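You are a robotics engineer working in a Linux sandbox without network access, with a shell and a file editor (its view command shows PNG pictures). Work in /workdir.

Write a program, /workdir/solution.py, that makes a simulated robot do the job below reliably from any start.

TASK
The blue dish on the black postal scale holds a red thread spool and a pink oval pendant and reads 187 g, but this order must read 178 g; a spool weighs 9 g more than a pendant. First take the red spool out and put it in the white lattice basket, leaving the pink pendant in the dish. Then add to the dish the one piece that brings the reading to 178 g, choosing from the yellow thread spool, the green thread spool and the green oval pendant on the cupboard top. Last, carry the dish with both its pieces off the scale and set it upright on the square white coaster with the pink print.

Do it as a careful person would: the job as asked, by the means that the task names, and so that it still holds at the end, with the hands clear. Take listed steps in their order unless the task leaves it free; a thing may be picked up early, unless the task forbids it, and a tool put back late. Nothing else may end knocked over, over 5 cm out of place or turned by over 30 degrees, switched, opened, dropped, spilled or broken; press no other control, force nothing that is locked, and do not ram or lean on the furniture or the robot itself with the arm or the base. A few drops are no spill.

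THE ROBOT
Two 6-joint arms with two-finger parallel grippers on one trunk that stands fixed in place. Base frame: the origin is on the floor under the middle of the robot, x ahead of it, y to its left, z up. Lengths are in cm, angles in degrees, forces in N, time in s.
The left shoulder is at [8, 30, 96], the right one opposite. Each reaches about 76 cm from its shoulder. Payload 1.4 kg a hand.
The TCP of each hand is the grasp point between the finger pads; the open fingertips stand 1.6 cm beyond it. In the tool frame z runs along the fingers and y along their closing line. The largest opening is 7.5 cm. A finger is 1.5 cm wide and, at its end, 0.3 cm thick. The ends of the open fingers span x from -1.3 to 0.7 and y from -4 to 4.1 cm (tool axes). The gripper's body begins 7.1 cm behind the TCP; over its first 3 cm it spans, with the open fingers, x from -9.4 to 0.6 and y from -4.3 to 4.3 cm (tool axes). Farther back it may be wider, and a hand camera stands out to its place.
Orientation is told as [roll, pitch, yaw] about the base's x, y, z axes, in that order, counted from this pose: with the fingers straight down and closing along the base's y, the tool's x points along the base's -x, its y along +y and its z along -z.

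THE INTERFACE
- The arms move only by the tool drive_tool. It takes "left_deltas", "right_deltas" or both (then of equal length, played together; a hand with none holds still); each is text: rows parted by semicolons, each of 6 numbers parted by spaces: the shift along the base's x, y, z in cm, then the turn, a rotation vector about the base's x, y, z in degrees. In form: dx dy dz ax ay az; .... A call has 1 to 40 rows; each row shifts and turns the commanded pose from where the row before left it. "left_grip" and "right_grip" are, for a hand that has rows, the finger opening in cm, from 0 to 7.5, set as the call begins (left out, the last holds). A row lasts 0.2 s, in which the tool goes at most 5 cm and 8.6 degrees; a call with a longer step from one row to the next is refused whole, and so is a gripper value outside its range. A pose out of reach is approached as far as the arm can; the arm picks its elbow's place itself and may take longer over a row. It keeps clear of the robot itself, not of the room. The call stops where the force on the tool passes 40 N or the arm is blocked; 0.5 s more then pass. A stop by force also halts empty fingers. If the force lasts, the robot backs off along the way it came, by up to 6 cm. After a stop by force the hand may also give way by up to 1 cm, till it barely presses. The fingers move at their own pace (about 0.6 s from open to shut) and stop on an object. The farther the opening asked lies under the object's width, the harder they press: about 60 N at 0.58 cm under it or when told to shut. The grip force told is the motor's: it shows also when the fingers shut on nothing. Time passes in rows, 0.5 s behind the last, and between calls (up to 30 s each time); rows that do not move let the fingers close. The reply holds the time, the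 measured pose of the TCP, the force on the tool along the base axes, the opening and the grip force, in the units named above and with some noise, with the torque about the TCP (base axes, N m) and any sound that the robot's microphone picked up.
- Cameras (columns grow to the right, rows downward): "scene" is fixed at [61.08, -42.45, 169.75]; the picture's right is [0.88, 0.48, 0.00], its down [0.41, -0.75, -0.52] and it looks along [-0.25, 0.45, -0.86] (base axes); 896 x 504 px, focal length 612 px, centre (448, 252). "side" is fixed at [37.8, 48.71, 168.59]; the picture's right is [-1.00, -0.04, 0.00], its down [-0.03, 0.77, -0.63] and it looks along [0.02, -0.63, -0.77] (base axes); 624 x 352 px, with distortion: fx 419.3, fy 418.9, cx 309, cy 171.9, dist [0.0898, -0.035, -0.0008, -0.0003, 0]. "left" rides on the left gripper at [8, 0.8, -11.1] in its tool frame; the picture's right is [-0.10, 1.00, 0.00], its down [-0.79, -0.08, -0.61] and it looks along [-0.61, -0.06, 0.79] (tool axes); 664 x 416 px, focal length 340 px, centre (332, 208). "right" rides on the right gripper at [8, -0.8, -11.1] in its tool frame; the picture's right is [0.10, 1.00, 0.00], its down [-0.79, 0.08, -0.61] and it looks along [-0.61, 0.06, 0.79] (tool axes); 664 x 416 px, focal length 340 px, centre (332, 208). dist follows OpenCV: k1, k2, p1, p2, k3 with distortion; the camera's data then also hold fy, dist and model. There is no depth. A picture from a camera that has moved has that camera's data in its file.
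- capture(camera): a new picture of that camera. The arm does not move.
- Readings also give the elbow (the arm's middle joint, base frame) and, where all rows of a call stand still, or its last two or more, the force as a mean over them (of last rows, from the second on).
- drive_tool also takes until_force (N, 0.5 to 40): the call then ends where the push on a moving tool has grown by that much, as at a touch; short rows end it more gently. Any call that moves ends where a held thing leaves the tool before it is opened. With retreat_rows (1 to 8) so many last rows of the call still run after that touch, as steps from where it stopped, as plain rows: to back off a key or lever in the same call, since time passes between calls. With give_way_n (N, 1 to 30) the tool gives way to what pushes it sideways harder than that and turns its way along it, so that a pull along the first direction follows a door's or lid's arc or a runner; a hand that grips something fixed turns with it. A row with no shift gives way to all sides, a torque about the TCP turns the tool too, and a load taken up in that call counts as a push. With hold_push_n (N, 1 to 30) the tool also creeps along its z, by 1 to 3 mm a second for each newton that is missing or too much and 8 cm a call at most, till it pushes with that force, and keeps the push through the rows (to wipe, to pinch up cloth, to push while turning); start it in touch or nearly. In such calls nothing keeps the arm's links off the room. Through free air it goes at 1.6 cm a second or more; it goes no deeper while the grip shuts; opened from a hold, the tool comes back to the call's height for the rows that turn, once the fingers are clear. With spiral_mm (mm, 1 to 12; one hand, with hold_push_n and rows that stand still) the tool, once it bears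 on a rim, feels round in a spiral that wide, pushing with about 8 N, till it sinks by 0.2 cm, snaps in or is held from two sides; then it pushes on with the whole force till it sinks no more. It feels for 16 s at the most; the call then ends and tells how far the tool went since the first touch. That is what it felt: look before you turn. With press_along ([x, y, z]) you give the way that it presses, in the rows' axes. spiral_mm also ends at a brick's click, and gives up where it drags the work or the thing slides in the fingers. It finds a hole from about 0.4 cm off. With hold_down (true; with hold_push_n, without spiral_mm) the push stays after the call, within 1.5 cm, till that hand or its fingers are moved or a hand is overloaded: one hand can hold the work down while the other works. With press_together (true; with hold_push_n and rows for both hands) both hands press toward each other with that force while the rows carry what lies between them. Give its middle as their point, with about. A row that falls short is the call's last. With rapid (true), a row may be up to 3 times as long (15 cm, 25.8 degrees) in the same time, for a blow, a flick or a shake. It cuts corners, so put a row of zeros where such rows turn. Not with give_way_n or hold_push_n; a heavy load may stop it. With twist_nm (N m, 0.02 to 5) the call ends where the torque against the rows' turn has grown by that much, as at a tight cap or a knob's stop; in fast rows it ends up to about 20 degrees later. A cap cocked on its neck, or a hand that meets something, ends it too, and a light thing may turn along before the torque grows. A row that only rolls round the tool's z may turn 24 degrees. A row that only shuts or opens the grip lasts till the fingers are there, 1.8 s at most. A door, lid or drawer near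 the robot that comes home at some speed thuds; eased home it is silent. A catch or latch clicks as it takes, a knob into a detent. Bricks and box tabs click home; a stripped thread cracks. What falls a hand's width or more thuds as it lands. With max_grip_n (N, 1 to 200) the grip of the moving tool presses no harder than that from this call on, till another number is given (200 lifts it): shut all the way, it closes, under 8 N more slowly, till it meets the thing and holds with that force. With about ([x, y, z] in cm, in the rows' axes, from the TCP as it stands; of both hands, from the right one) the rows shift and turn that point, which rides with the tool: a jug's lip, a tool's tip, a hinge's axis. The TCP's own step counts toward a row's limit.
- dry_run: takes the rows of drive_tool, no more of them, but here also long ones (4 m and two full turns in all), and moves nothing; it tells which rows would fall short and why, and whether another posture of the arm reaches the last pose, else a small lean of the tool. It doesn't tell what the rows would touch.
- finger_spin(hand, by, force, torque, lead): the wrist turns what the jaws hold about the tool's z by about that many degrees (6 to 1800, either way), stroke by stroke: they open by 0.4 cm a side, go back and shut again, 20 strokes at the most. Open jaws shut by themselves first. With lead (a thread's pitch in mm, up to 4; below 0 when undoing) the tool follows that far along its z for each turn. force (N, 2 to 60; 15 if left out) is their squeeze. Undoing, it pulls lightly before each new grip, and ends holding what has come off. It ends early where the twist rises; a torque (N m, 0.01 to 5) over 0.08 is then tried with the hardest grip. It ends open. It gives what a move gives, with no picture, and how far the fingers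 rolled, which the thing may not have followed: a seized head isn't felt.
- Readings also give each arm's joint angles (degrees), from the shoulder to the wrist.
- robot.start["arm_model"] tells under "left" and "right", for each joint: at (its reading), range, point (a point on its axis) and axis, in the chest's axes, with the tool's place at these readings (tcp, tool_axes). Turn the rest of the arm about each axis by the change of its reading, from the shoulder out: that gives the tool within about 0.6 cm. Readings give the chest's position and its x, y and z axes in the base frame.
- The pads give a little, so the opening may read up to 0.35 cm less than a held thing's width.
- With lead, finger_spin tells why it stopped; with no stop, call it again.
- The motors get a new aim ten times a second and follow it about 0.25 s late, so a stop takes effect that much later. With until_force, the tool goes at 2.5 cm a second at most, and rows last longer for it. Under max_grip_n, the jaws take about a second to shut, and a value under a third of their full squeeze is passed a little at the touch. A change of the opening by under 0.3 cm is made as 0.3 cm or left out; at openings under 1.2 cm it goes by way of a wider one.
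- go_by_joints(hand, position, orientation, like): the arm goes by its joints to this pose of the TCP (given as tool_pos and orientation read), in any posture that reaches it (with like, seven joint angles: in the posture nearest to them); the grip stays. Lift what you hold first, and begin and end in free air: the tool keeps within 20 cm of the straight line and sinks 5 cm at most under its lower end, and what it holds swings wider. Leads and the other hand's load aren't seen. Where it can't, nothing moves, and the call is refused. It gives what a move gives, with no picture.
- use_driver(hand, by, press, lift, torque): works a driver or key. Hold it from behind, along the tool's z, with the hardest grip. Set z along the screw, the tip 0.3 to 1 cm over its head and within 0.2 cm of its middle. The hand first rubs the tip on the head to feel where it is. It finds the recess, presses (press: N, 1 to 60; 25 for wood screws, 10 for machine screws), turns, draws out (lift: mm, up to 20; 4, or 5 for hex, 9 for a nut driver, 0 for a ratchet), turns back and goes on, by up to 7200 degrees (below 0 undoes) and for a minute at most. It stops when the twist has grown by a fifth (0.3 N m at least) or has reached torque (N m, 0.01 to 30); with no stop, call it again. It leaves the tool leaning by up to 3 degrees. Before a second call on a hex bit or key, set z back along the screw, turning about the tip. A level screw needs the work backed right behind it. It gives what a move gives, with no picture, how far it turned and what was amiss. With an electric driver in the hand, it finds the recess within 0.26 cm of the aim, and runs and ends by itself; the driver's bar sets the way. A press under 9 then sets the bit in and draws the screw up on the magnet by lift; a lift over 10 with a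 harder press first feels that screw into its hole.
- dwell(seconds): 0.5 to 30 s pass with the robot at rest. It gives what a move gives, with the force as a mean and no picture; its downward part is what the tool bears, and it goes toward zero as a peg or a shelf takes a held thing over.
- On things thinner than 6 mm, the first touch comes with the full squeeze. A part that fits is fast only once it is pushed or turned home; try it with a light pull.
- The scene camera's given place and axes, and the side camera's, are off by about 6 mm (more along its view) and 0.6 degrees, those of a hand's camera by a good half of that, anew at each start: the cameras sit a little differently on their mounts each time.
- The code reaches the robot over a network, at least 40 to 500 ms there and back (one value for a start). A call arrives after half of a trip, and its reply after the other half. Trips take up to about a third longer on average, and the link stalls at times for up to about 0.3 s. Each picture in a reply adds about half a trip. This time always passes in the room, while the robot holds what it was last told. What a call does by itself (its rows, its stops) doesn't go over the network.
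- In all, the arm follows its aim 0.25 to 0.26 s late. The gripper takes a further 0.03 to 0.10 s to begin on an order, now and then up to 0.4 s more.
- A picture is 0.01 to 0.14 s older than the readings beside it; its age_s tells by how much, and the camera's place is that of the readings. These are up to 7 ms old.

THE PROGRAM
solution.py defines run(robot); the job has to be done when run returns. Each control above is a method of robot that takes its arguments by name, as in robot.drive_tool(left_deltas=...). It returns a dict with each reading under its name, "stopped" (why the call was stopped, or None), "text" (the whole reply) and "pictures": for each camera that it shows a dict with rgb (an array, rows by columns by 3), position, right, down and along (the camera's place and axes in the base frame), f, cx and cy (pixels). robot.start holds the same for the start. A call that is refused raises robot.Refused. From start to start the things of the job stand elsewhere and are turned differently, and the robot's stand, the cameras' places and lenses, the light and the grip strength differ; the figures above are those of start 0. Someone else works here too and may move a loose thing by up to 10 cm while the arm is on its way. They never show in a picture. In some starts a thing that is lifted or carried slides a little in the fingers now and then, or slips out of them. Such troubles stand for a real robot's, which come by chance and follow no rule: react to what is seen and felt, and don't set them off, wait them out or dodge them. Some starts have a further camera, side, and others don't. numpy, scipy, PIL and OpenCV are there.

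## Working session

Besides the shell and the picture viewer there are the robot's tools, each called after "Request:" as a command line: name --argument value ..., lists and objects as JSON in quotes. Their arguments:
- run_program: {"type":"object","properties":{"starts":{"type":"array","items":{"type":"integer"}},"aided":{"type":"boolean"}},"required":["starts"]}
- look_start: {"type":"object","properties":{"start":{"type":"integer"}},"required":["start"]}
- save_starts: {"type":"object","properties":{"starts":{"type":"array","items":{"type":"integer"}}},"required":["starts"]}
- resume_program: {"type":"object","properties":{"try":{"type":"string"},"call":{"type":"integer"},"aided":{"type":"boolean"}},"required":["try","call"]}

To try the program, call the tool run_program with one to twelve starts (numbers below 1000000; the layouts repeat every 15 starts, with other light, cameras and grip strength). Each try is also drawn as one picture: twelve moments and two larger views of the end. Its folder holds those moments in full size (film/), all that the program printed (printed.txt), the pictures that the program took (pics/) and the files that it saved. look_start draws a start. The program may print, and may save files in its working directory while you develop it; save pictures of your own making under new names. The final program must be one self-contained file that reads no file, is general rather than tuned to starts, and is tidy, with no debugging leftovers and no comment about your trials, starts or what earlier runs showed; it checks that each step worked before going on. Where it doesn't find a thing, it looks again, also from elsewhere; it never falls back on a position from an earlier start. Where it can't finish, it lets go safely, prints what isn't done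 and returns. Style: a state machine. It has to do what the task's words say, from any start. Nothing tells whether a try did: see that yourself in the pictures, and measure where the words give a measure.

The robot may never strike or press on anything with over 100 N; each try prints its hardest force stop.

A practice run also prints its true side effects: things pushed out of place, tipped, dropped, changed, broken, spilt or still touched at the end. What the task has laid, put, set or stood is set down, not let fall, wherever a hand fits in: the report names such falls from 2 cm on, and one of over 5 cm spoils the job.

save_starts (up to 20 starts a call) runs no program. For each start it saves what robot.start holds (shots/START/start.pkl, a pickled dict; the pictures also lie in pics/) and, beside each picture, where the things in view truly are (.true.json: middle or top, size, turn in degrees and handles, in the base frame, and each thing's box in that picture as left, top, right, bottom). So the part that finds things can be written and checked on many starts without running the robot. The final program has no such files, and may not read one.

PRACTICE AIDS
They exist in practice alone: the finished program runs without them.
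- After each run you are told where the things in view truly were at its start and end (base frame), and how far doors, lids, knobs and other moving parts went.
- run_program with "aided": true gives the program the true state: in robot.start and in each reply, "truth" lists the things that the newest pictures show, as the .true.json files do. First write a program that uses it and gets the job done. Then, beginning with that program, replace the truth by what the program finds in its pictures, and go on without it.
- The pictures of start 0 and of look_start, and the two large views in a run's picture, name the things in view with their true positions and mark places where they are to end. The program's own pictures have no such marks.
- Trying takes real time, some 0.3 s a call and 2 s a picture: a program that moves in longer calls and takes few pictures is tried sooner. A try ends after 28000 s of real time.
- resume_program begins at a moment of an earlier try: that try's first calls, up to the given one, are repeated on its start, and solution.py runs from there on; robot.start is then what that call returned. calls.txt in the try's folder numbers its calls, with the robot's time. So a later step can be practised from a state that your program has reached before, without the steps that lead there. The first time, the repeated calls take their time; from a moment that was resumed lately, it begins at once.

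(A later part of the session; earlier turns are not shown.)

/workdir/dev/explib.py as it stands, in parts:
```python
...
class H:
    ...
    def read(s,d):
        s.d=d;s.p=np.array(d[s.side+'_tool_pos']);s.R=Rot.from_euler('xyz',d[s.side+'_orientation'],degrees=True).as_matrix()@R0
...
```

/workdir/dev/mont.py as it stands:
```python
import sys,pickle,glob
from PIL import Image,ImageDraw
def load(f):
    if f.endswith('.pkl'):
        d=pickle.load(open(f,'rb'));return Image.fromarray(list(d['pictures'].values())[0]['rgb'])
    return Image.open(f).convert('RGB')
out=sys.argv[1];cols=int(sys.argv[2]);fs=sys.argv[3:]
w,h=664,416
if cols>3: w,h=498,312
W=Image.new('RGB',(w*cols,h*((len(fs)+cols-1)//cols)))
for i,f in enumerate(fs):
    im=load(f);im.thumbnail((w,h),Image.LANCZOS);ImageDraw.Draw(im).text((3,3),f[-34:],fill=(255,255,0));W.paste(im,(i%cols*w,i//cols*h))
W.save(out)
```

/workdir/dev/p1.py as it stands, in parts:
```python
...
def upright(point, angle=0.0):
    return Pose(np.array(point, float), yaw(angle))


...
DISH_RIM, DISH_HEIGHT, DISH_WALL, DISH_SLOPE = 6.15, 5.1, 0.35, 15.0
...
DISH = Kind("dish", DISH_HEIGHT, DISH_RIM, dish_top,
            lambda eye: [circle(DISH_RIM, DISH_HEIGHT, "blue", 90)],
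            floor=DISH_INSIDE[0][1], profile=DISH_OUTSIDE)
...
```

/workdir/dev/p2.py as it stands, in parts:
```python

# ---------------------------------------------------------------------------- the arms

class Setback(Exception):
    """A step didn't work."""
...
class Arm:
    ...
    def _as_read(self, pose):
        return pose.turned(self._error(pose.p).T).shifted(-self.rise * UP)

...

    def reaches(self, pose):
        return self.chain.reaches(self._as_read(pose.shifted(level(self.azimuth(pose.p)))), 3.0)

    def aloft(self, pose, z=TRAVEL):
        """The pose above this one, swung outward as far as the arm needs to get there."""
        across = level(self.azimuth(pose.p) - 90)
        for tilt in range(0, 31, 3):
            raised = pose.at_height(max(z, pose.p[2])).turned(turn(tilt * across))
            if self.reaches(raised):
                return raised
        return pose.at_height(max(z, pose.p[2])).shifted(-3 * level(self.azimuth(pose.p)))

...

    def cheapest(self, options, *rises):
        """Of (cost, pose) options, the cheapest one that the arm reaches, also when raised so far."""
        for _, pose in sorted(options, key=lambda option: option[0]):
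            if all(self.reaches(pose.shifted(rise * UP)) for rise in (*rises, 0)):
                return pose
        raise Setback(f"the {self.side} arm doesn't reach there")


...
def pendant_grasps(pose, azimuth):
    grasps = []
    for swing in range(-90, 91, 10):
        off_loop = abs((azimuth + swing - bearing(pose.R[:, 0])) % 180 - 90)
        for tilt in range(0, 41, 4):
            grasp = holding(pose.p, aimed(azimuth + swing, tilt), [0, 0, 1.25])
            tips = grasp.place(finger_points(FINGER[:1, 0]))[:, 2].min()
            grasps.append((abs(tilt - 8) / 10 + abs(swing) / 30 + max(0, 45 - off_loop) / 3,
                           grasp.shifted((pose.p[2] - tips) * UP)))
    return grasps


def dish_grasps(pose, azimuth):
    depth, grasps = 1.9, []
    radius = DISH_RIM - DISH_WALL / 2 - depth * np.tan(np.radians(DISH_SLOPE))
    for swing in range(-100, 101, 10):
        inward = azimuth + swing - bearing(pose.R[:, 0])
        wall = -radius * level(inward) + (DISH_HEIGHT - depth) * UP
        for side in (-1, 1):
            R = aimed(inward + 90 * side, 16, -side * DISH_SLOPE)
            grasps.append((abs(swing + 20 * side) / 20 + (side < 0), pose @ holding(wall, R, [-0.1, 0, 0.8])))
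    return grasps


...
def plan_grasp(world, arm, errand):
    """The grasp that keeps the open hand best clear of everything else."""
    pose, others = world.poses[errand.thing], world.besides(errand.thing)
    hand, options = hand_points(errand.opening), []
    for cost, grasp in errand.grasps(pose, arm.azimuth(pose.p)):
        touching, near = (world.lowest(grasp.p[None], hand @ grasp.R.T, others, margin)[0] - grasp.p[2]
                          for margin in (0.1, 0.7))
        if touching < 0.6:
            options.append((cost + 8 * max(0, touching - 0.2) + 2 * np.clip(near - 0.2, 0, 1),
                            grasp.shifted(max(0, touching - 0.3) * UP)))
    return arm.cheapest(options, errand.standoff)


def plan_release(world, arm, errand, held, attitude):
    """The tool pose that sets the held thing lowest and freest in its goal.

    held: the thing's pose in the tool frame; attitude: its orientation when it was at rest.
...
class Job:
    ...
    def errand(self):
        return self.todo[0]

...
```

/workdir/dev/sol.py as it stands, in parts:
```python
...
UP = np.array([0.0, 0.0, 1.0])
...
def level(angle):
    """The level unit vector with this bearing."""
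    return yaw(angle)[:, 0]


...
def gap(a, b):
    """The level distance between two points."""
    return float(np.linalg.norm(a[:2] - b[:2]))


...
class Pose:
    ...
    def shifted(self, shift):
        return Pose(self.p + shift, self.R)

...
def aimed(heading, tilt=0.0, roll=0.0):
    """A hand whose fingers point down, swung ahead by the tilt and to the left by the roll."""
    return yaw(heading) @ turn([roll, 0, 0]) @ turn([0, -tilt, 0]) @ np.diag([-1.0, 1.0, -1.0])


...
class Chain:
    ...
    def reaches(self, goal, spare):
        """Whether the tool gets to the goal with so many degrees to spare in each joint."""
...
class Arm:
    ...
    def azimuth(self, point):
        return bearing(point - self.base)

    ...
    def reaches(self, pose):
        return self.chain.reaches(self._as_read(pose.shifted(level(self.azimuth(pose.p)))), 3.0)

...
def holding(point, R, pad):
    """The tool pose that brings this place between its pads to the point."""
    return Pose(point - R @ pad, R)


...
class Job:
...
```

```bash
        arm.settle(self.entry(), 0.15, pace=1.0)
        arm.descend(self.release)
        self.let_go()
        return State.CHECK

    def let_go(self):
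        arm, errand = self.arm, self.errand
        self.world.put(errand.thing, arm.tool @ self.held)
        arm.grip(errand.release)
        self.held = None
        arm.go(arm.tool.shifted(errand.standoff * UP), pace=1.0)
        arm.climb()

    def check(self):
        errand, world = self.errand, self.world
        view = self.look_at(world.poses[errand.goal].p + errand.goal.middle)
        if not self.see(errand.thing, view) or not world.holds(errand.goal, errand.thing):
            raise Setback(f"{errand} doesn't show")
        self.todo.pop(0)
        return State.CHOOSE

    def recover(self):
        if self.todo:
            if self.held and self.errand.width[0] <= self.arm.opening <= self.errand.width[1]:
                self.carry_to(self.grasp)
                self.arm.descend(self.grasp)
                self.let_go()
            self.held = None
            if self.errand.thing is not DISH:
                self.world.poses.pop(self.errand.thing, None)
        return State.SURVEY if self.setbacks < SETBACKS else State.FINISH

    def finish(self):
        for arm in self.arms:
            arm.park()
        return State.END


def run(robot):
    Job(robot).run()
E
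cat > dev/hook.py <<'E'


# ============================ DEV HOOK (not part of the final program)
import pickle, time
np.set_printoptions(precision=2, suppress=True, linewidth=200)
_L = open("log.txt", "w"); _S = dict(n=0, truth={}, im=None, state="")
def _log(*a): print(*a, file=_L, flush=True)
_NAMES = {"dish": "blue bead dish", "scale": "postal scale", "basket": "white basket", "coaster": "pink inked coaster", "red spool": "thread spool",
          "green pendant": "green resin pendant", "pink pendant": "pink resin pendant", "purple tape": "purple paper tape", "pink tape": "pink paper tape"}
class _Robot:
    def __init__(s, r): s.r = r; s.start = r.start; s.Refused = r.Refused; s.calls = 0
    def capture(s, camera):
        d = s.r.capture(camera=camera); s.calls += 1; _S["n"] += 1; _S["truth"] = d.get("truth") or []
        _S["name"] = "v%03d_%s" % (_S["n"], camera); _S["im"] = d["pictures"][camera]["rgb"].copy(); _S["cap"] = d
        _log("#%d capture" % s.calls, _S["name"]); return d
    def drive_tool(s, **k):
        d = s.r.drive_tool(**k); s.calls += 1; side = "left" if "left_deltas" in k else "right"
        rows = np.array([r.split() for r in k[side + "_deltas"].split(";")], float)
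        _log("#%d t%.1f" % (s.calls, d["clock"]), side[0], len(rows), "d", rows.sum(0)[:3], "%.0fdeg" % np.linalg.norm(rows.sum(0)[3:]), "->", np.array(d[side + "_tool_pos"]), "F", d[side + "_force"], "w", d[side + "_grip_width"], d[side + "_grasp_force"],
             {a: b for a, b in k.items() if "deltas" not in a} or "", d["stopped"] or "", [l for l in d["text"].split("\n") if "reach" in l or "sound" in l or "heard" in l] or "")
        return d
def _draw(view, kind, pose, col):
    for c in kind.outline(pose.local(view.camera.p)):
        uv = view.project(pose.place(c.points))
        for u in uv[view.shows(uv)]: cv2.circle(_S["im"], tuple((u * 16).astype(int).tolist()), 11, col, -1, cv2.LINE_AA, 4)
_best_fit = best_fit
def best_fit(view, kind, seeds, doubt, reach, least_shown=0.3):
    r = _best_fit(view, kind, seeds, doubt, reach, least_shown)
    if r:
        _draw(view, kind, r.pose, (255, 255, 0)); m = r.pose.place(kind.middle)
        T = [t for t in _S["truth"] if t["name"] == _NAMES.get(kind.name)]
        t = min(T, key=lambda t: gap(np.array(t["centre"]), m)) if T else None
        _log("   fit", kind.name, r.pose.p, "lean %.1f share %.2f shown %.2f" % (lean(r.pose.axis), r.share, r.shown), *(("err", m - t["centre"], "true tilt", t["tilt"]) if t else ()))
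    else:
        fs = [f for f in (fit(view, kind.outline, p, doubt, reach) for p in seeds) if f]; f = max(fs, key=lambda f: f.merit, default=None)
        if f: _draw(view, kind, f.pose, (255, 0, 0))
        _log("   NOFIT", kind.name, len(seeds), *((f.pose.p, "share %.2f shown %.2f" % (f.share, f.shown)) if f else ()))
    im = _S["im"].copy(); cv2.putText(im, _S["name"] + " " + _S["state"], (4, 14), 0, 0.5, (0, 255, 255), 1)
    cv2.imwrite(_S["name"] + ".jpg", im[:, :, ::-1]); return r
_look = Arm.look
def _look2(self):
    v = _look(self); j = _S["job"]
    pickle.dump(dict(cap=_S["cap"], tool=(self.tool.p, self.tool.R), mount=(self.mount.p, self.mount.R), opening=self.opening, state=_S["state"], trued=self.trued,
                     held=j.held and (j.held.p, j.held.R), world={k.name: (p.p, p.R) for k, p in j.world.poses.items()}), open(_S["name"] + ".pkl", "wb"))
    return v
Arm.look = _look2
_true_up = Arm.true_up
def _true_up2(self, seen, foot):
    r = _true_up(self, seen, foot); _log("   twist", turn_vector(self.twist), "rise %.2f" % self.rise); return r
Arm.true_up = _true_up2
def _wrap(name):
    f = getattr(Job, name)
    def g(self):
        _S["state"] = name; _S["job"] = self; _log("==", name, self.todo[0] if self.todo else "", "cpu %.1f" % time.process_time())
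        try: return f(self)
        except Exception as e: _log("!!", repr(e)); raise
    setattr(Job, name, g)
for _n in "survey choose inspect approach take carry set_down check recover finish".split(): _wrap(_n)
def _say(f, tag):
    def g(world, arm, *a):
        p = f(world, arm, *a); _log("   plan", tag, p.p, "heading %.0f az %.0f lean %.0f" % (bearing(p.R[:, 1]) - 90, arm.azimuth(p.p), lean(-p.axis)),
                                    *(("held", a[1].p, turn_vector(a[1].R @ aimed(0)), "foot", (p @ a[1]).p - world.poses[a[0].goal].p) if len(a) > 1 else ())); return p
    return g
plan_grasp, plan_release = _say(plan_grasp, "grasp"), _say(plan_release, "release")
def run(robot):
    Job(_Robot(robot)).run()
E
cat > build.sh <<'E'
#!/bin/sh
# build.sh [dev]
cd /workdir; cat dev/p1.py dev/p2.py > dev/sol.py; cp dev/sol.py solution.py
[ "$1" = dev ] && cat dev/hook.py >> solution.py
python -m py_compile solution.py && echo built $1
E
chmod +x build.sh; ./build.sh dev
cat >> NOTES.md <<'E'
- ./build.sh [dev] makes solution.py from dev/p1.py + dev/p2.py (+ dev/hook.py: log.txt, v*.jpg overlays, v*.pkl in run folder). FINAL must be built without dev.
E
cat > dev/t_plan.py <<'E'
import sys,pickle,time;sys.path.insert(0,'dev')
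from sol import *
np.set_printoptions(precision=2,suppress=True,linewidth=220)
class R:
    Refused=KeyError
    def __init__(s,n): s.start=pickle.load(open(f'shots/{n}/start.pkl','rb'))
    def capture(s,camera): return s.start
def d(p,arm): return '%s h%.0f az%.0f l%.0f'%(p.p,bearing(p.R[:,1])-90,arm.azimuth(p.p),lean(-p.axis))
for n in map(int,sys.argv[1:]):
    t=time.time();j=Job(R(n));j.eyes.survey();w=j.world
    print(n,{k.name:p.p for k,p in w.poses.items()},[round(a.mount_share,2) for a in j.arms])
    if len(w.poses)<4: continue
    D=w.poses[DISH].p;B=w.poses[BASKET].p
    w.put(SPOOL,upright(D+[-.4,-1.8,.35]));w.put(PINK_PENDANT,upright(D+[1.5,.85,.35],-87));w.put(TAPES[0],upright(B+[-1.2,3.3,.3]));w.put(TAPES[1],upright(B+[.8,-2.5,.3]));w.put(GREEN_PENDANT,j.eyes.hints[GREEN_PENDANT][0])
    for e,arm in zip(ERRANDS,(j.arms[0],j.arms[1],j.arms[1])):
        try:
            v=arm.viewpoint(w.poses[e.goal].p+e.goal.middle);g=plan_grasp(w,arm,e);held=g.inverse()@w.poses[e.thing];r=plan_release(w,arm,e,held,w.poses[e.thing].R)
            print('  view',d(v,arm),'| grasp',d(g,arm),'aloft l%.0f'%lean(-arm.aloft(g).axis),'| rel',d(r,arm),(r@held).p-w.poses[e.goal].p,'%.1fs'%(time.time()-t));w.put(e.thing,r@held)
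        except Setback as x: print('  FAIL',e,x)
E
python dev/t_plan.py 0 1 2 3 17
```

```text
built dev
0 {'scale': array([50.57, -0.16, 85.  ]), 'coaster': array([60.88, 18.93, 85.  ]), 'basket': array([ 46.64, -20.51,  85.  ]), 'dish': array([52.42, -0.2 , 86.8 ])} [np.float64(1.0), np.float64(0.98)]
  view [ 47.   -19.21  98.  ] h13 az15 l12 | grasp [51.66 -2.22 91.03] h31 az31 l32 aloft l32 | rel [ 48.62 -19.32  89.18] h1 az14 l32 [2.4 1.2 0.3] 1.6s
  view [50.68  0.4  98.  ] h-33 az-34 l32 | grasp [39.46 12.41 86.68] h-28 az-28 l8 aloft l8 | rel [50.22  0.04 89.17] h-18 az-34 l23 [-1.67 -0.05  0.79] 2.3s
  view [56.07 19.45 98.  ] h-11 az-12 l28 | grasp [48.77  4.13 90.72] h37 az-31 l22 aloft l22 | rel [57.23 23.26 89.32] h37 az-8 l22 [-0.   0.   0.4] 2.4s
1 {'scale': array([56.52, -2.4 , 85.  ]), 'coaster': array([66.11, 14.18, 85.  ]), 'basket': array([ 52.87, -22.21,  85.  ]), 'dish': array([58.34, -2.11, 86.8 ])} [np.float64(0.99), np.float64(1.0)]
  view [ 51.98 -21.38  98.  ] h9 az11 l20 | grasp [57.52 -4.12 91.  ] h27 az27 l36 aloft l39 | rel [ 54.8  -21.05  89.15] h7 az10 l36 [2.4  1.21 0.3 ] 1.6s
  view [55.37  0.35 98.  ] h58 az-31 l31 | grasp [47.57 12.73 86.68] h-23 az-23 l8 aloft l14 | rel [56.78 -1.18 89.46] h-32 az-32 l38 [-0.72  0.41  1.29] 2.5s
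  FAIL the dish on the coaster the left arm doesn't reach there
2 {'scale': array([50.46,  5.37, 85.  ]), 'basket': array([ 46.61, -14.02,  85.  ]), 'dish': array([52.15,  5.65, 86.8 ]), 'coaster': array([52.88, 21.95, 85.  ])} [np.float64(0.97), np.float64(1.0)]
  view [ 47.29 -13.26  98.  ] h21 az22 l12 | grasp [51.41  3.6  91.03] h37 az37 l32 aloft l35 | rel [ 48.47 -13.03  89.18] h7 az22 l32 [2.28 1.04 0.3 ] 1.6s
  view [51.16  5.15 98.  ] h-28 az-29 l28 | grasp [37.09 20.46 86.68] h-17 az-17 l8 aloft l8 | rel [50.02  5.78 89.07] h-7 az-29 l18 [-1.7  -0.03  0.64] 2.4s
  view [51.49 21.27 98.  ] h-10 az-11 l16 | grasp [48.11  9.63 90.72] h42 az-26 l22 aloft l22 | rel [48.85 25.93 89.32] h42 az-5 l22 [ 0.  -0.   0.4] 2.4s
3 {'scale': array([54.79, -5.94, 85.  ]), 'coaster': array([61.39, 14.44, 85.  ]), 'basket': array([ 50.86, -25.79,  85.  ]), 'dish': array([56.63, -5.73, 86.8 ])} [np.float64(0.99), np.float64(1.0)]
  view [ 51.17 -24.89  98.  ] h5 az6 l16 | grasp [55.85 -7.7  91.03] h24 az24 l32 aloft l32 | rel [ 52.74 -24.74  89.18] h4 az6 l32 [2.31 1.08 0.3 ] 1.5s
  view [54.03 -2.84 98.  ] h55 az-34 l31 | grasp [42.96  9.8  86.68] h-29 az-29 l8 aloft l8 | rel [55.27 -4.54 89.37] h-38 az-35 l38 [-0.56  0.61  1.2 ] 2.2s
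  FAIL the dish on the coaster the left arm doesn't reach there
17 {'scale': array([50.07,  5.3 , 85.  ]), 'coaster': array([52.64, 23.8 , 85.  ]), 'basket': array([ 46.18, -15.11,  85.  ]), 'dish': array([51.94,  5.16, 86.8 ])} [np.float64(0.99), np.float64(1.0)]
  view [ 46.6  -14.16  98.  ] h20 az21 l12 | grasp [51.2   3.11 91.03] h36 az36 l32 aloft l35 | rel [ 48.15 -13.87  89.18] h-4 az21 l32 [2.39 1.21 0.3 ] 1.6s
  view [50.99  4.86 98.  ] h-28 az-29 l28 | grasp [36.94 20.55 86.68] h-17 az-17 l8 aloft l8 | rel [49.82  5.28 89.07] h-7 az-29 l18 [-1.7  -0.04  0.64] 2.3s
  view [51.25 23.26 98.  ] h-8 az-8 l16 | grasp [47.95  9.18 90.72] h42 az-26 l22 aloft l22 | rel [48.64 27.82 89.32] h42 az-3 l22 [-0.   0.   0.4] 2.4s
```

```bash
cd /workdir; cat > /tmp/t.py <<'E'
import sys,pickle,time;sys.path.insert(0,'dev')
from sol import *
class R:
    Refused=KeyError
    def __init__(s,n): s.start=pickle.load(open(f'shots/{n}/start.pkl','rb'))
arm=Job(R(0)).arms[1]
radius=5.47
for psi in(16,24,32):
  for z in (86.8,85.4):
    row=[]
    for swing in range(-90,61,15):
        best=0
        for r in np.arange(70,40,-.5):
            inward=swing;p=np.array([6+r,30,z])-radius*level(inward)+3.2*UP
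            g=holding(p,aimed(inward+90,psi,-15),[-.1,0,.8])
            if arm.reaches(g.shifted(3.5*UP)) and arm.reaches(g): best=r;break
        row.append('%d:%.1f'%(swing,best))
    print(psi,z,*row)
import json,os
for s in sorted(int(x) for x in os.listdir('shots'))[:14]:
    T={t['name']:np.array(t['centre']) for t in json.load(open(f'shots/{s}/pics/000_scene.true.json'))['things']}
    print(s,*['%s r%.0f az%.0f'%(n[:6],gap(T[n],arm.base),arm.azimuth(T[n])) for n in('blue bead dish','pink inked coaster','green resin pendant') if n in T])
E
python /tmp/t.py
```

```text
16 86.8 -90:48.5 -75:52.0 -60:55.0 -45:57.5 -30:59.5 -15:60.0 0:59.5 15:57.5 30:0.0 45:0.0 60:0.0
16 85.4 -90:49.5 -75:53.0 -60:56.0 -45:58.0 -30:60.0 -15:60.5 0:60.0 15:58.5 30:0.0 45:0.0 60:0.0
24 86.8 -90:52.5 -75:56.0 -60:58.5 -45:60.5 -30:61.5 -15:61.0 0:59.0 15:55.5 30:0.0 45:0.0 60:0.0
24 85.4 -90:53.5 -75:56.5 -60:59.5 -45:61.0 -30:62.0 -15:61.5 0:60.0 15:56.5 30:0.0 45:0.0 60:0.0
32 86.8 -90:56.5 -75:60.0 -60:62.0 -45:63.5 -30:63.0 -15:61.5 0:58.5 15:0.0 30:0.0 45:0.0 60:0.0
32 85.4 -90:57.5 -75:60.5 -60:62.5 -45:64.0 -30:64.0 -15:62.5 0:59.5 15:0.0 30:0.0 45:0.0 60:0.0
0 blue b r56 az-34 pink i r56 az-13 green  r38 az-28
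1 blue b r60 az-31 pink i r61 az-14 green  r45 az-22
2 blue b r53 az-29 pink i r48 az-9 green  r34 az-18
3 blue b r63 az-35 pink i r58 az-15 green  r44 az-29
4 blue b r59 az-38 pink i r50 az-16 green  r39 az-37
5 blue b r49 az-32 pink i r44 az-12 green  r29 az-22
6 blue b r56 az-34 pink i r54 az-14 green  r38 az-24
7 blue b r59 az-38 pink i r57 az-15 green  r50 az-26
9 blue b r63 az-35 pink i r61 az-13 green  r50 az-27
10 blue b r56 az-34 pink i r55 az-15 green  r46 az-21
11 blue b r56 az-34 pink i r52 az-10 green  r42 az-24
12 blue b r56 az-34 pink i r52 az-14 green  r38 az-26
13 blue b r56 az-34 pink i r53 az-11 green  r39 az-24
14 blue b r49 az-32 pink i r46 az-11 green  r39 az-18
```

```bash
cd /workdir; cat > dev/ed.py <<'E'
class Ed:
    def __init__(s,f): s.f='/workdir/dev/'+f;s.s=open(s.f).read()
    def rep(s,a,b):
        assert s.s.count(a)==1,(a,s.s.count(a));s.s=s.s.replace(a,b)
    def between(s,a,b,new):
        assert s.s.count(a)==1,(a,s.s.count(a));i=s.s.index(a);j=s.s.index(b,i+1);s.s=s.s[:i]+new+s.s[j:]
    def save(s): open(s.f,'w').write(s.s)
E
python - <<'E'
import sys;sys.path.insert(0,'/workdir/dev')
from ed import Ed
e=Ed('p2.py')
e.between('    def reaches(self, pose):','    def aloft','''    def reaches(self, pose, spare=1.0):
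        """Whether the arm gets to this pose with so many cm to spare."""
        farther = pose.shifted(spare * level(self.azimuth(pose.p)))
        return self.chain.reaches(self._as_read(farther), 3.0)

''')
e.between('    def cheapest(','# ------','''    def cheapest(self, options, rise=0.0, onward=lambda pose: [pose]):
        """Of (cost, pose) options, the cheapest that the arm reaches, also from so far above.

        It has to reach one of the poses that it may go on to from there, too.
        """
        poses = [pose for _, pose in sorted(options, key=lambda option: option[0])]
        for spare in (1.3, 0.3):
            for pose in poses:
                if (self.reaches(pose.shifted(rise * UP), spare) and self.reaches(pose, spare)
                        and any(self.reaches(later, spare) for later in onward(pose))):
                    return pose
        raise Setback(f"the {self.side} arm doesn't reach there")


''')
e.between('        for side in (-1, 1):\n            R = aimed(inward','    return grasps','''        for tilt in (16, 24, 32, 40):
            grasps.append((abs(swing + 20) / 20 + tilt / 10, pose @ holding(
                wall, aimed(inward + 90, tilt, -DISH_SLOPE), [-0.1, 0, 0.8])))
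''')
e.rep('for swing in range(-100, 101, 10):\n        inward','for swing in range(-100, 21, 10):\n        inward')
e.rep('''                            grasp.shifted(max(0, touching - 0.3) * UP)))
    return arm.cheapest(options, errand.standoff)
''','''                            grasp.shifted(max(0, touching - 0.3) * UP)))
    if errand.thing is not DISH:
        return arm.cheapest(options, errand.standoff)
    above = world.poses[errand.goal].p + (errand.standoff + errand.goal.floor) * UP
    return arm.cheapest(options, errand.standoff, lambda grasp: [
        upright(above, swing) @ grasp.shifted(-pose.p) for swing in errand.swings[1:-1]])
''')
e.save()
E
./build.sh dev; python dev/t_plan.py 1 3 9 7 5 | cut -c1-200
```

```text
built dev
1 {'scale': array([56.52, -2.4 , 85.  ]), 'coaster': array([66.11, 14.18, 85.  ]), 'basket': array([ 52.87, -22.21,  85.  ]), 'dish': array([58.34, -2.11, 86.8 ])} [np.float64(0.99), np.float64(1.0)]
  view [ 51.98 -21.38  98.  ] h9 az11 l20 | grasp [57.52 -4.12 91.  ] h27 az27 l36 aloft l39 | rel [ 54.8  -21.05  89.15] h7 az10 l36 [2.4  1.21 0.3 ] 1.6s
  view [55.37  0.35 98.  ] h58 az-31 l31 | grasp [47.57 12.73 86.68] h-23 az-23 l8 aloft l14 | rel [56.78 -1.18 89.46] h-32 az-32 l38 [-0.72  0.41  1.29] 2.4s
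  view [58.77 15.4  98.  ] h-15 az-15 l36 | grasp [54.44  1.98 90.6 ] h38 az-30 l35 aloft l37 | rel [62.21 18.27 89.2 ] h38 az-12 l35 [-0.  -0.   0.4] 2.6s
3 {'scale': array([54.79, -5.94, 85.  ]), 'coaster': array([61.39, 14.44, 85.  ]), 'basket': array([ 50.86, -25.79,  85.  ]), 'dish': array([56.63, -5.73, 86.8 ])} [np.float64(0.99), np.float64(1.0)]
  view [ 51.17 -24.89  98.  ] h5 az6 l16 | grasp [55.85 -7.7  91.03] h24 az24 l32 aloft l32 | rel [ 52.74 -24.74  89.18] h4 az6 l32 [2.31 1.08 0.3 ] 1.5s
  view [54.03 -2.84 98.  ] h55 az-34 l31 | grasp [42.96  9.8  86.68] h-29 az-29 l8 aloft l8 | rel [55.27 -4.54 89.37] h-38 az-35 l38 [-0.56  0.61  1.2 ] 2.2s
  view [56.98 14.94 98.  ] h-16 az-16 l28 | grasp [53.01 -1.39 90.6 ] h35 az-34 l35 aloft l37 | rel [57.76 18.77 89.2 ] h35 az-12 l35 [-0.  -0.   0.4] 2.4s
9 {'scale': array([55.07, -5.53, 85.  ]), 'coaster': array([64.55, 16.14, 85.  ]), 'basket': array([ 51.01, -25.37,  85.  ]), 'dish': array([56.88, -5.14, 86.8 ])} [np.float64(0.99), np.float64(1.0)]
  view [ 50.81 -23.9   98.  ] h6 az8 l16 | grasp [56.1  -7.12 91.03] h25 az25 l32 aloft l32 | rel [ 52.91 -24.34  89.18] h5 az7 l32 [2.32 1.06 0.3 ] 1.5s
  view [54.04 -2.07 98.  ] h55 az-34 l35 | grasp [48.97  8.07 86.71] h-27 az-27 l12 aloft l18 | rel [55.23 -4.45 89.36] h-28 az-35 l37 [-0.84  0.17  1.12] 2.2s
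  view [58.97 16.31 98.  ] h-13 az-14 l32 | grasp [53.21 -0.85 90.6 ] h35 az-33 l35 aloft l37 | rel [60.88 20.43 89.2 ] h35 az-10 l35 [ 0.  -0.   0.4] 2.4s
7 {'scale': array([50.13, -5.16, 85.  ]), 'coaster': array([60.23, 15.98, 85.  ]), 'basket': array([ 46.29, -24.54,  85.  ]), 'dish': array([52.01, -4.83, 86.8 ])} [np.float64(1.0), np.float64(1.0)]
  view [ 47.01 -23.66  98.  ] h8 az9 l12 | grasp [51.24 -6.83 91.03] h27 az27 l32 aloft l32 | rel [ 48.27 -23.33  89.18] h-3 az9 l32 [2.41 1.19 0.3 ] 1.5s
  view [49.99 -2.47 98.  ] h53 az-36 l28 | grasp [49.87  9.37 86.71] h-25 az-25 l12 aloft l18 | rel [49.82 -4.06 89.37] h-26 az-38 l27 [-1.62  0.4   0.98] 2.2s
  view [55.41 16.46 98.  ] h-14 az-15 l28 | grasp [48.68 -0.25 90.72] h33 az-35 l22 aloft l22 | rel [56.89 20.56 89.32] h33 az-11 l22 [-0.  -0.   0.4] 2.3s
5 {'scale': array([45.05,  4.81, 85.  ]), 'coaster': array([48.22, 21.18, 85.  ]), 'basket': array([ 41.25, -15.01,  85.  ]), 'dish': array([46.67,  4.67, 86.8 ])} [np.float64(1.0), np.float64(1.0)]
  view [ 42.14 -13.87  98.  ] h23 az24 l8 | grasp [45.94  2.61 91.03] h39 az39 l32 aloft l32 | rel [ 43.23 -13.81  89.18] h-1 az24 l32 [2.4 1.2 0.3] 1.4s
  view [46.11  4.05 98.  ] h-32 az-33 l20 | grasp [32.17 19.92 86.68] h-21 az-21 l8 aloft l8 | rel [44.5   4.68 89.09] h-1 az-33 l8 [-2.   0.   0.6] 2.0s
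  view [47.07 20.58 98.  ] h-12 az-13 l12 | grasp [42.93  8.93 90.72] h38 az-30 l22 aloft l22 | rel [44.48 25.44 89.32] h38 az-7 l22 [0.  0.  0.4] 2.1s
```

Request:
run_program --starts '[0]' --aided true

```text
start 0: the program ran to its end; ended at 535 s after 314 calls; force stops 0; side effects: none; picture: runs/004_start0/film.png
truly, at the start (base frame, cm): thread spool middle [52.2, -2.8, 89.3], turned -94.0 degrees; white basket middle [47.0, -21.0, 88.0], turned -90.0 degrees; green resin pendant middle [39.7, 12.0, 85.4], turned 100.0 degrees; blue bead dish middle [52.6, -1.0, 89.3], turned -90.0 degrees; pink inked coaster middle [60.9, 17.8, 85.2], turned -80.0 degrees; thread spool middle [41.0, 23.0, 87.1], turned -90.0 degrees; pink paper tape middle [47.8, -23.5, 86.0], turned -141.0 degrees; thread spool middle [59.0, 31.0, 87.1], turned -90.0 degrees; purple paper tape middle [45.8, -17.7, 86.8], turned -141.0 degrees; postal scale tare button middle [42.2, -6.5, 86.9], slid to -0.0 (shut 0.0, open 0.2); postal scale middle [50.8, -1.0, 85.9], turned -90.0 degrees; pink resin pendant middle [54.1, -0.7, 87.6], turned -87.0 degrees; sponge middle [65.0, -25.0, 86.6]; desk lamp middle [58.9, -39.0, 107.8], turned -90.0 degrees; tags drawer middle [76.2, 31.0, 87.4], slid to 0.0 (shut 0.0, open 11.0); charms drawer middle [76.2, 31.0, 94.3], slid to 0.0 (shut 0.0, open 11.0)
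truly, at the end (base frame, cm): thread spool middle [48.4, -19.3, 86.7], turned 166.0 degrees; white basket middle [46.3, -21.7, 88.0], turned -89.0 degrees; green resin pendant middle [39.7, 12.0, 85.4], turned 100.0 degrees; blue bead dish middle [52.6, -1.0, 89.3], turned -90.0 degrees; pink inked coaster middle [60.9, 17.8, 85.2], turned -80.0 degrees; purple paper tape middle [44.7, -18.2, 86.8], turned -139.0 degrees; thread spool middle [41.0, 23.0, 87.1], turned -90.0 degrees; pink paper tape middle [46.9, -25.2, 86.0], turned -144.0 degrees; postal scale tare button middle [42.2, -6.5, 86.9], slid to -0.0 (shut 0.0, open 0.2); thread spool middle [59.0, 31.0, 87.1], turned -90.0 degrees; postal scale middle [50.8, -1.0, 85.9], turned -90.0 degrees; desk lamp middle [58.9, -39.0, 107.8], turned -90.0 degrees; pink resin pendant middle [54.1, -0.7, 87.6], turned -87.0 degrees; sponge middle [65.0, -25.0, 86.6]; desk lamp switch middle [66.1, -43.7, 87.2], slid to -0.0 (shut 0.0, open 0.2); resin lamp start key middle [61.8, 61.0, 94.0], slid to -0.0 (shut 0.0, open 0.2)
truly, parts that move: postal scale tare button slides from 0 (shut) to 2 (open) mm: -0 at the start, -0 to -0 on the way, -0 at the end; tags drawer slides from 0 (shut) to 110 (open) mm: 0 at the start, 0 to 0 on the way, 0 at the end; charms drawer slides from 0 (shut) to 110 (open) mm: 0 at the start, 0 to 0 on the way, 0 at the end; erasers drawer slides from 0 (shut) to 110 (open) mm: 0 at the start, 0 to 0 on the way, 0 at the end; tape drawer slides from 0 (shut) to 110 (open) mm: 0 at the start, 0 to 0 on the way, 0 at the end; resin lamp start key slides from 0 (shut) to 2 (open) mm: -0 at the start, -0 to -0 on the way, -0 at the end; desk lamp switch slides from 0 (shut) to 2 (open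) mm: -0 at the start, -0 to -0 on the way, -0 at the end; glue remover spray trigger turns from 0 (shut) to 20 (open) degrees: -0 at the start, -0 to -0 on the way, -0 at the end
CHECK: the red spool in the basket doesn't show
APPROACH: the right arm doesn't reach there
APPROACH: the right arm doesn't reach there
APPROACH: the right arm doesn't reach there
APPROACH: the right arm doesn't reach there
APPROACH: the right arm doesn't reach there
APPROACH: the right arm doesn't reach there
APPROACH: the right arm doesn't reach there
APPROACH: the right arm doesn't reach there
APPROACH: the right arm doesn't reach there
Not done: the red spool in the basket.
Not done: the green pendant in the dish.
Not done: the dish on the coaster.
```

```bash
cd /workdir; head -90 runs/004_start0/log.txt | cut -c1-190; cd runs/004_start0; python ../../dev/mont.py ../../pics/a.png 3 $(ls v*right.jpg | head -9)
```

```text
== survey the red spool in the basket cpu 0.5
#1 t1.1 r 2 d [-3.65 -0.2   1.5 ] 1deg -> [ 27.2  -29.87  89.92] F [-0.5, -1.0, -0.9] w 7.49 0.0   
#2 t2.9 r 6 d [0.   0.   8.08] 0deg -> [ 26.99 -29.94  97.63] F [0.2, -0.1, -0.9] w 7.49 0.1   
#3 t4.0 r 3 d [-0.31  3.6   0.37] 13deg -> [ 26.77 -26.42  98.48] F [3.1, -0.3, 2.1] w 7.49 0.1 {'right_grip': 7.5}  
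#4 t5.8 l 6 d [0.   0.   9.37] 0deg -> [39.76 30.07 97.56] F [-4.2, 0.4, -3.8] w 7.49 0.1   
#5 t7.9 l 8 d [-14.03   7.12   0.44] 22deg -> [25.95 37.14 98.38] F [4.7, 0.0, 2.5] w 7.49 0.1 {'left_grip': 7.5}  
#6 capture v001_scene
   fit scale [50.74 -0.8  86.23] lean 0.8 share 0.92 shown 1.00 err [-0.06  0.19  1.23] true tilt 0
   fit coaster [60.89 17.91 86.42] lean 0.2 share 1.00 shown 1.00 err [-0.01  0.11  1.42] true tilt 0
   fit basket [ 47.06 -21.15  87.31] lean 0.3 share 1.00 shown 1.00 err [ 0.08 -0.14  2.31] true tilt 0
   fit dish [52.66 -1.33 88.95] lean 0.7 share 1.00 shown 1.00 err [ 0.07 -0.36  2.2 ] true tilt 0
#7 capture v002_side
== choose the red spool in the basket cpu 1.3
== inspect the red spool in the basket cpu 1.3
#8 t11.4 r 10 d [20.23  7.21 -0.48] 5deg -> [ 46.89 -19.43  98.23] F [-5.2, -2.4, -3.0] w 7.49 0.1 {'right_grip': 7.5}  
#9 capture v003_right
   fit basket [ 47.06 -19.99  85.17] lean 3.0 share 1.00 shown 0.86 err [-0.01  0.87  0.16] true tilt 0
   twist [-2.39  1.88  0.  ] rise -0.21
   fit purple tape [ 45.71 -17.34  85.25] lean 0.5 share 1.00 shown 1.00 err [-0.07  0.35 -0.05] true tilt 0
   fit pink tape [ 47.52 -23.18  85.27] lean 0.2 share 1.00 shown 1.00 err [-0.28  0.32  0.02] true tilt 0
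== approach the red spool in the basket cpu 1.6
   plan grasp [52.06 -0.4  91.03] heading 33 az 33 lean 32
#10 t14.1 r 9 d [ 5.19 19.03  0.02] 29deg -> [52.03 -0.52 98.43] F [-7.1, -5.2, -2.3] w 4.61 0.1 {'right_grip': 4.6}  
#11 capture v004_right
   NOFIT scale 3 [50.86  0.22 85.04] share 0.25 shown 0.46
   NOFIT scale 4 [83.2  24.05 85.26] share 0.24 shown 0.66
   fit dish [52.24 -0.44 87.08] lean 1.3 share 1.00 shown 0.72 err [-0.35  0.5   0.33] true tilt 0
   twist [-3.63  2.34 -0.01] rise -0.49
   fit red spool [51.97 -2.43 87.17] lean 1.8 share 0.74 shown 0.70 err [-0.29  0.34  0.02] true tilt 0
   plan grasp [51.61 -2.64 91.05] heading 31 az 31 lean 32
== take the red spool in the basket cpu 2.0
#12 t15.8 r 3 d [-0.41 -2.13 -3.86] 2deg -> [51.78 -2.21 93.87] F [5.1, 3.4, 1.9] w 4.61 0.1   
#13 t16.6 r 1 d [-0.17 -0.43  0.67] 1deg -> [51.51 -2.6  94.11] F [7.2, 5.2, 1.1] w 4.61 0.1   
#14 t17.3 r 1 d [ 0.1  -0.04  0.43] 0deg -> [51.48 -2.72 94.16] F [-0.1, 0.3, -1.2] w 4.61 0.0   
#15 t18.1 r 1 d [0.13 0.08 0.38] 1deg -> [51.6  -2.66 94.6 ] F [1.6, 0.7, -0.2] w 4.61 0.1   
#16 capture v005_right
   fit scale [51.09 -0.85 85.19] lean 0.3 share 0.46 shown 0.60 err [0.29 0.15 0.19] true tilt 0
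   fit dish [52.64 -0.84 86.85] lean 0.7 share 0.82 shown 0.87 err [0.02 0.18 0.1 ] true tilt 0
   twist [-3.04  2.7   0.01] rise -0.54
   fit red spool [52.05 -2.68 87.24] lean 1.6 share 0.67 shown 0.73 err [-0.18  0.17  0.09] true tilt 0
#17 t19.1 r 1 d [ 0.08 -0.24  0.12] 1deg -> [51.69 -2.8  94.82] F [9.6, 6.5, 1.6] w 4.61 0.0   
#18 t20.1 r 2 d [-0.   -0.1  -1.58] 0deg -> [51.71 -2.82 93.57] F [5.0, 3.6, 0.3] w 4.61 0.1   
#19 t21.8 r 6 d [-0.02 -0.08 -1.91] 0deg -> [51.64 -2.86 91.82] F [2.4, 1.4, -0.2] w 4.61 0.1 {'until_force': 10.0}  
#20 t22.6 r 1 d [ 0.05 -0.04 -0.16] 0deg -> [51.61 -2.98 91.88] F [-3.6, -0.7, -0.2] w 4.61 0.0 {'until_force': 10.0}  
#21 t23.4 r 1 d [ 0.08  0.08 -0.22] 0deg -> [51.83 -2.95 92.15] F [-5.5, -2.2, -1.9] w 4.61 0.1 {'until_force': 10.0}  
#22 capture v006_right
   fit scale [51.58 -0.72 84.92] lean 1.7 share 0.65 shown 0.56 err [ 0.79  0.26 -0.08] true tilt 0
   fit dish [52.53 -0.87 86.76] lean 0.2 share 0.84 shown 0.76 err [-0.06  0.12  0.01] true tilt 0
   twist [-3.21  2.55  0.  ] rise -0.50
   fit red spool [52.5  -2.31 86.99] lean 1.4 share 0.62 shown 0.63 err [ 0.35  0.58 -0.16] true tilt 0
#23 t24.6 r 2 d [-0.14  0.05  2.51] 1deg -> [51.81 -3.   94.67] F [-5.8, -3.9, -1.9] w 4.61 0.0   
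== approach the red spool in the basket cpu 2.5
   plan grasp [52.14 -2.53 90.87] heading 31 az 31 lean 32
#24 t25.8 r 3 d [0.   0.   3.83] 0deg -> [51.79 -2.95 98.58] F [1.3, 0.6, 0.9] w 4.61 0.1   
#25 t26.6 r 1 d [ 0.35  0.42 -0.08] 1deg -> [52.12 -2.69 98.4 ] F [-10.5, -5.8, -4.0] w 4.61 0.2 {'right_grip': 4.6}  
#26 capture v007_right
   NOFIT scale 3 [50.76 -0.68 85.1 ] share 0.36 shown 0.49
   NOFIT scale 4 [56.92  5.58 84.82] share 0.25 shown 0.71
   fit dish [52.36 -0.81 86.81] lean 0.4 share 1.00 shown 0.82 err [-0.22  0.19  0.06] true tilt 0
   twist [-3.58  2.32 -0.01] rise -0.50
   fit red spool [51.99 -2.67 87.26] lean 1.1 share 0.77 shown 0.85 err [-0.24  0.2   0.11] true tilt 0
   plan grasp [51.63 -2.89 91.14] heading 31 az 31 lean 32
== take the red spool in the basket cpu 3.0
#27 t28.3 r 3 d [-0.51 -0.24 -3.77] 1deg -> [51.64 -2.96 93.8 ] F [10.8, 6.8, 3.1] w 4.61 0.1   
#28 t29.1 r 1 d [-0.01  0.07  0.84] 2deg -> [51.63 -2.79 94.62] F [7.6, 3.3, 1.0] w 4.61 0.1   
#29 capture v008_right
   fit scale [51.11 -0.77 85.17] lean 0.5 share 0.47 shown 0.60 err [0.32 0.23 0.17] true tilt 0
   fit dish [52.68 -0.68 86.81] lean 1.1 share 0.84 shown 0.88 err [0.04 0.34 0.06] true tilt 0
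   twist [-2.63  2.84  0.03] rise -0.52
   fit red spool [52.05 -2.51 87.24] lean 2.4 share 0.69 shown 0.73 err [-0.19  0.31  0.09] true tilt 0
#30 t30.1 r 1 d [0.04 0.06 0.05] 1deg -> [51.67 -2.89 94.57] F [6.0, 3.0, 0.9] w 4.61 0.0   
#31 t31.1 r 2 d [ 0.02  0.16 -1.47] 0deg -> [51.8  -2.77 93.4 ] F [5.1, 2.6, 0.6] w 4.61 0.0   
#32 t32.7 r 5 d [-0.11  0.04 -1.76] 0deg -> [51.7  -2.63 92.18] F [-1.7, -1.0, -0.3] w 4.61 0.0 {'until_force': 10.0}  
#33 t33.6 r 2 d [-0.01 -0.1  -0.54] 1deg -> [51.7  -2.66 92.04] F [1.2, 0.2, 0.6] w 4.61 0.1 {'until_force': 10.0}  
#34 t34.6 r 2 d [-0.01 -0.07 -0.4 ] 1deg -> [51.61 -2.72 91.68] F [-5.4, -3.3, -0.7] w 4.61 0.0 {'until_force': 10.0}  
#35 capture v009_right
   fit scale [51.73 -0.45 84.81] lean 2.6 share 0.66 shown 0.56 err [ 0.95  0.51 -0.19] true tilt 0
   fit dish [52.36 -0.66 86.75] lean 0.6 share 0.84 shown 0.71 err [-0.21  0.33 -0.  ] true tilt 0
   twist [-3.18  2.54  0.01] rise -0.47
   fit red spool [52.6  -2.07 86.93] lean 1.9 share 0.59 shown 0.65 err [ 0.39  0.9  -0.22] true tilt 0
#36 t35.8 r 2 d [ 0.09 -0.02  2.93] 1deg -> [51.64 -2.73 94.36] F [-4.8, -2.7, -1.9] w 4.61 0.0   
== approach the red spool in the basket cpu 3.4
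   plan grasp [52.24 -2.29 90.81] heading 31 az 31 lean 32
#37 t37.0 r 3 d [0.   0.   4.11] 0deg -> [51.58 -2.72 98.57] F [-2.3, -1.3, -1.3] w 4.61 0.1   
#38 t37.8 r 1 d [ 0.66  0.43 -0.1 ] 0deg -> [52.26 -2.2  98.39] F [-4.7, -2.8, -1.1] w 4.61 0.2 {'right_grip': 4.6}  
#39 capture v010_right
   NOFIT scale 3 [50.68 -0.52 85.06] share 0.34 shown 0.48
   NOFIT scale 4 [56.79  5.52 84.86] share 0.27 shown 0.71
   fit dish [52.28 -0.69 86.81] lean 0.4 share 1.00 shown 0.78 err [-0.31  0.29  0.06] true tilt 0
   twist [-3.62  2.47 -0.01] rise -0.47
```

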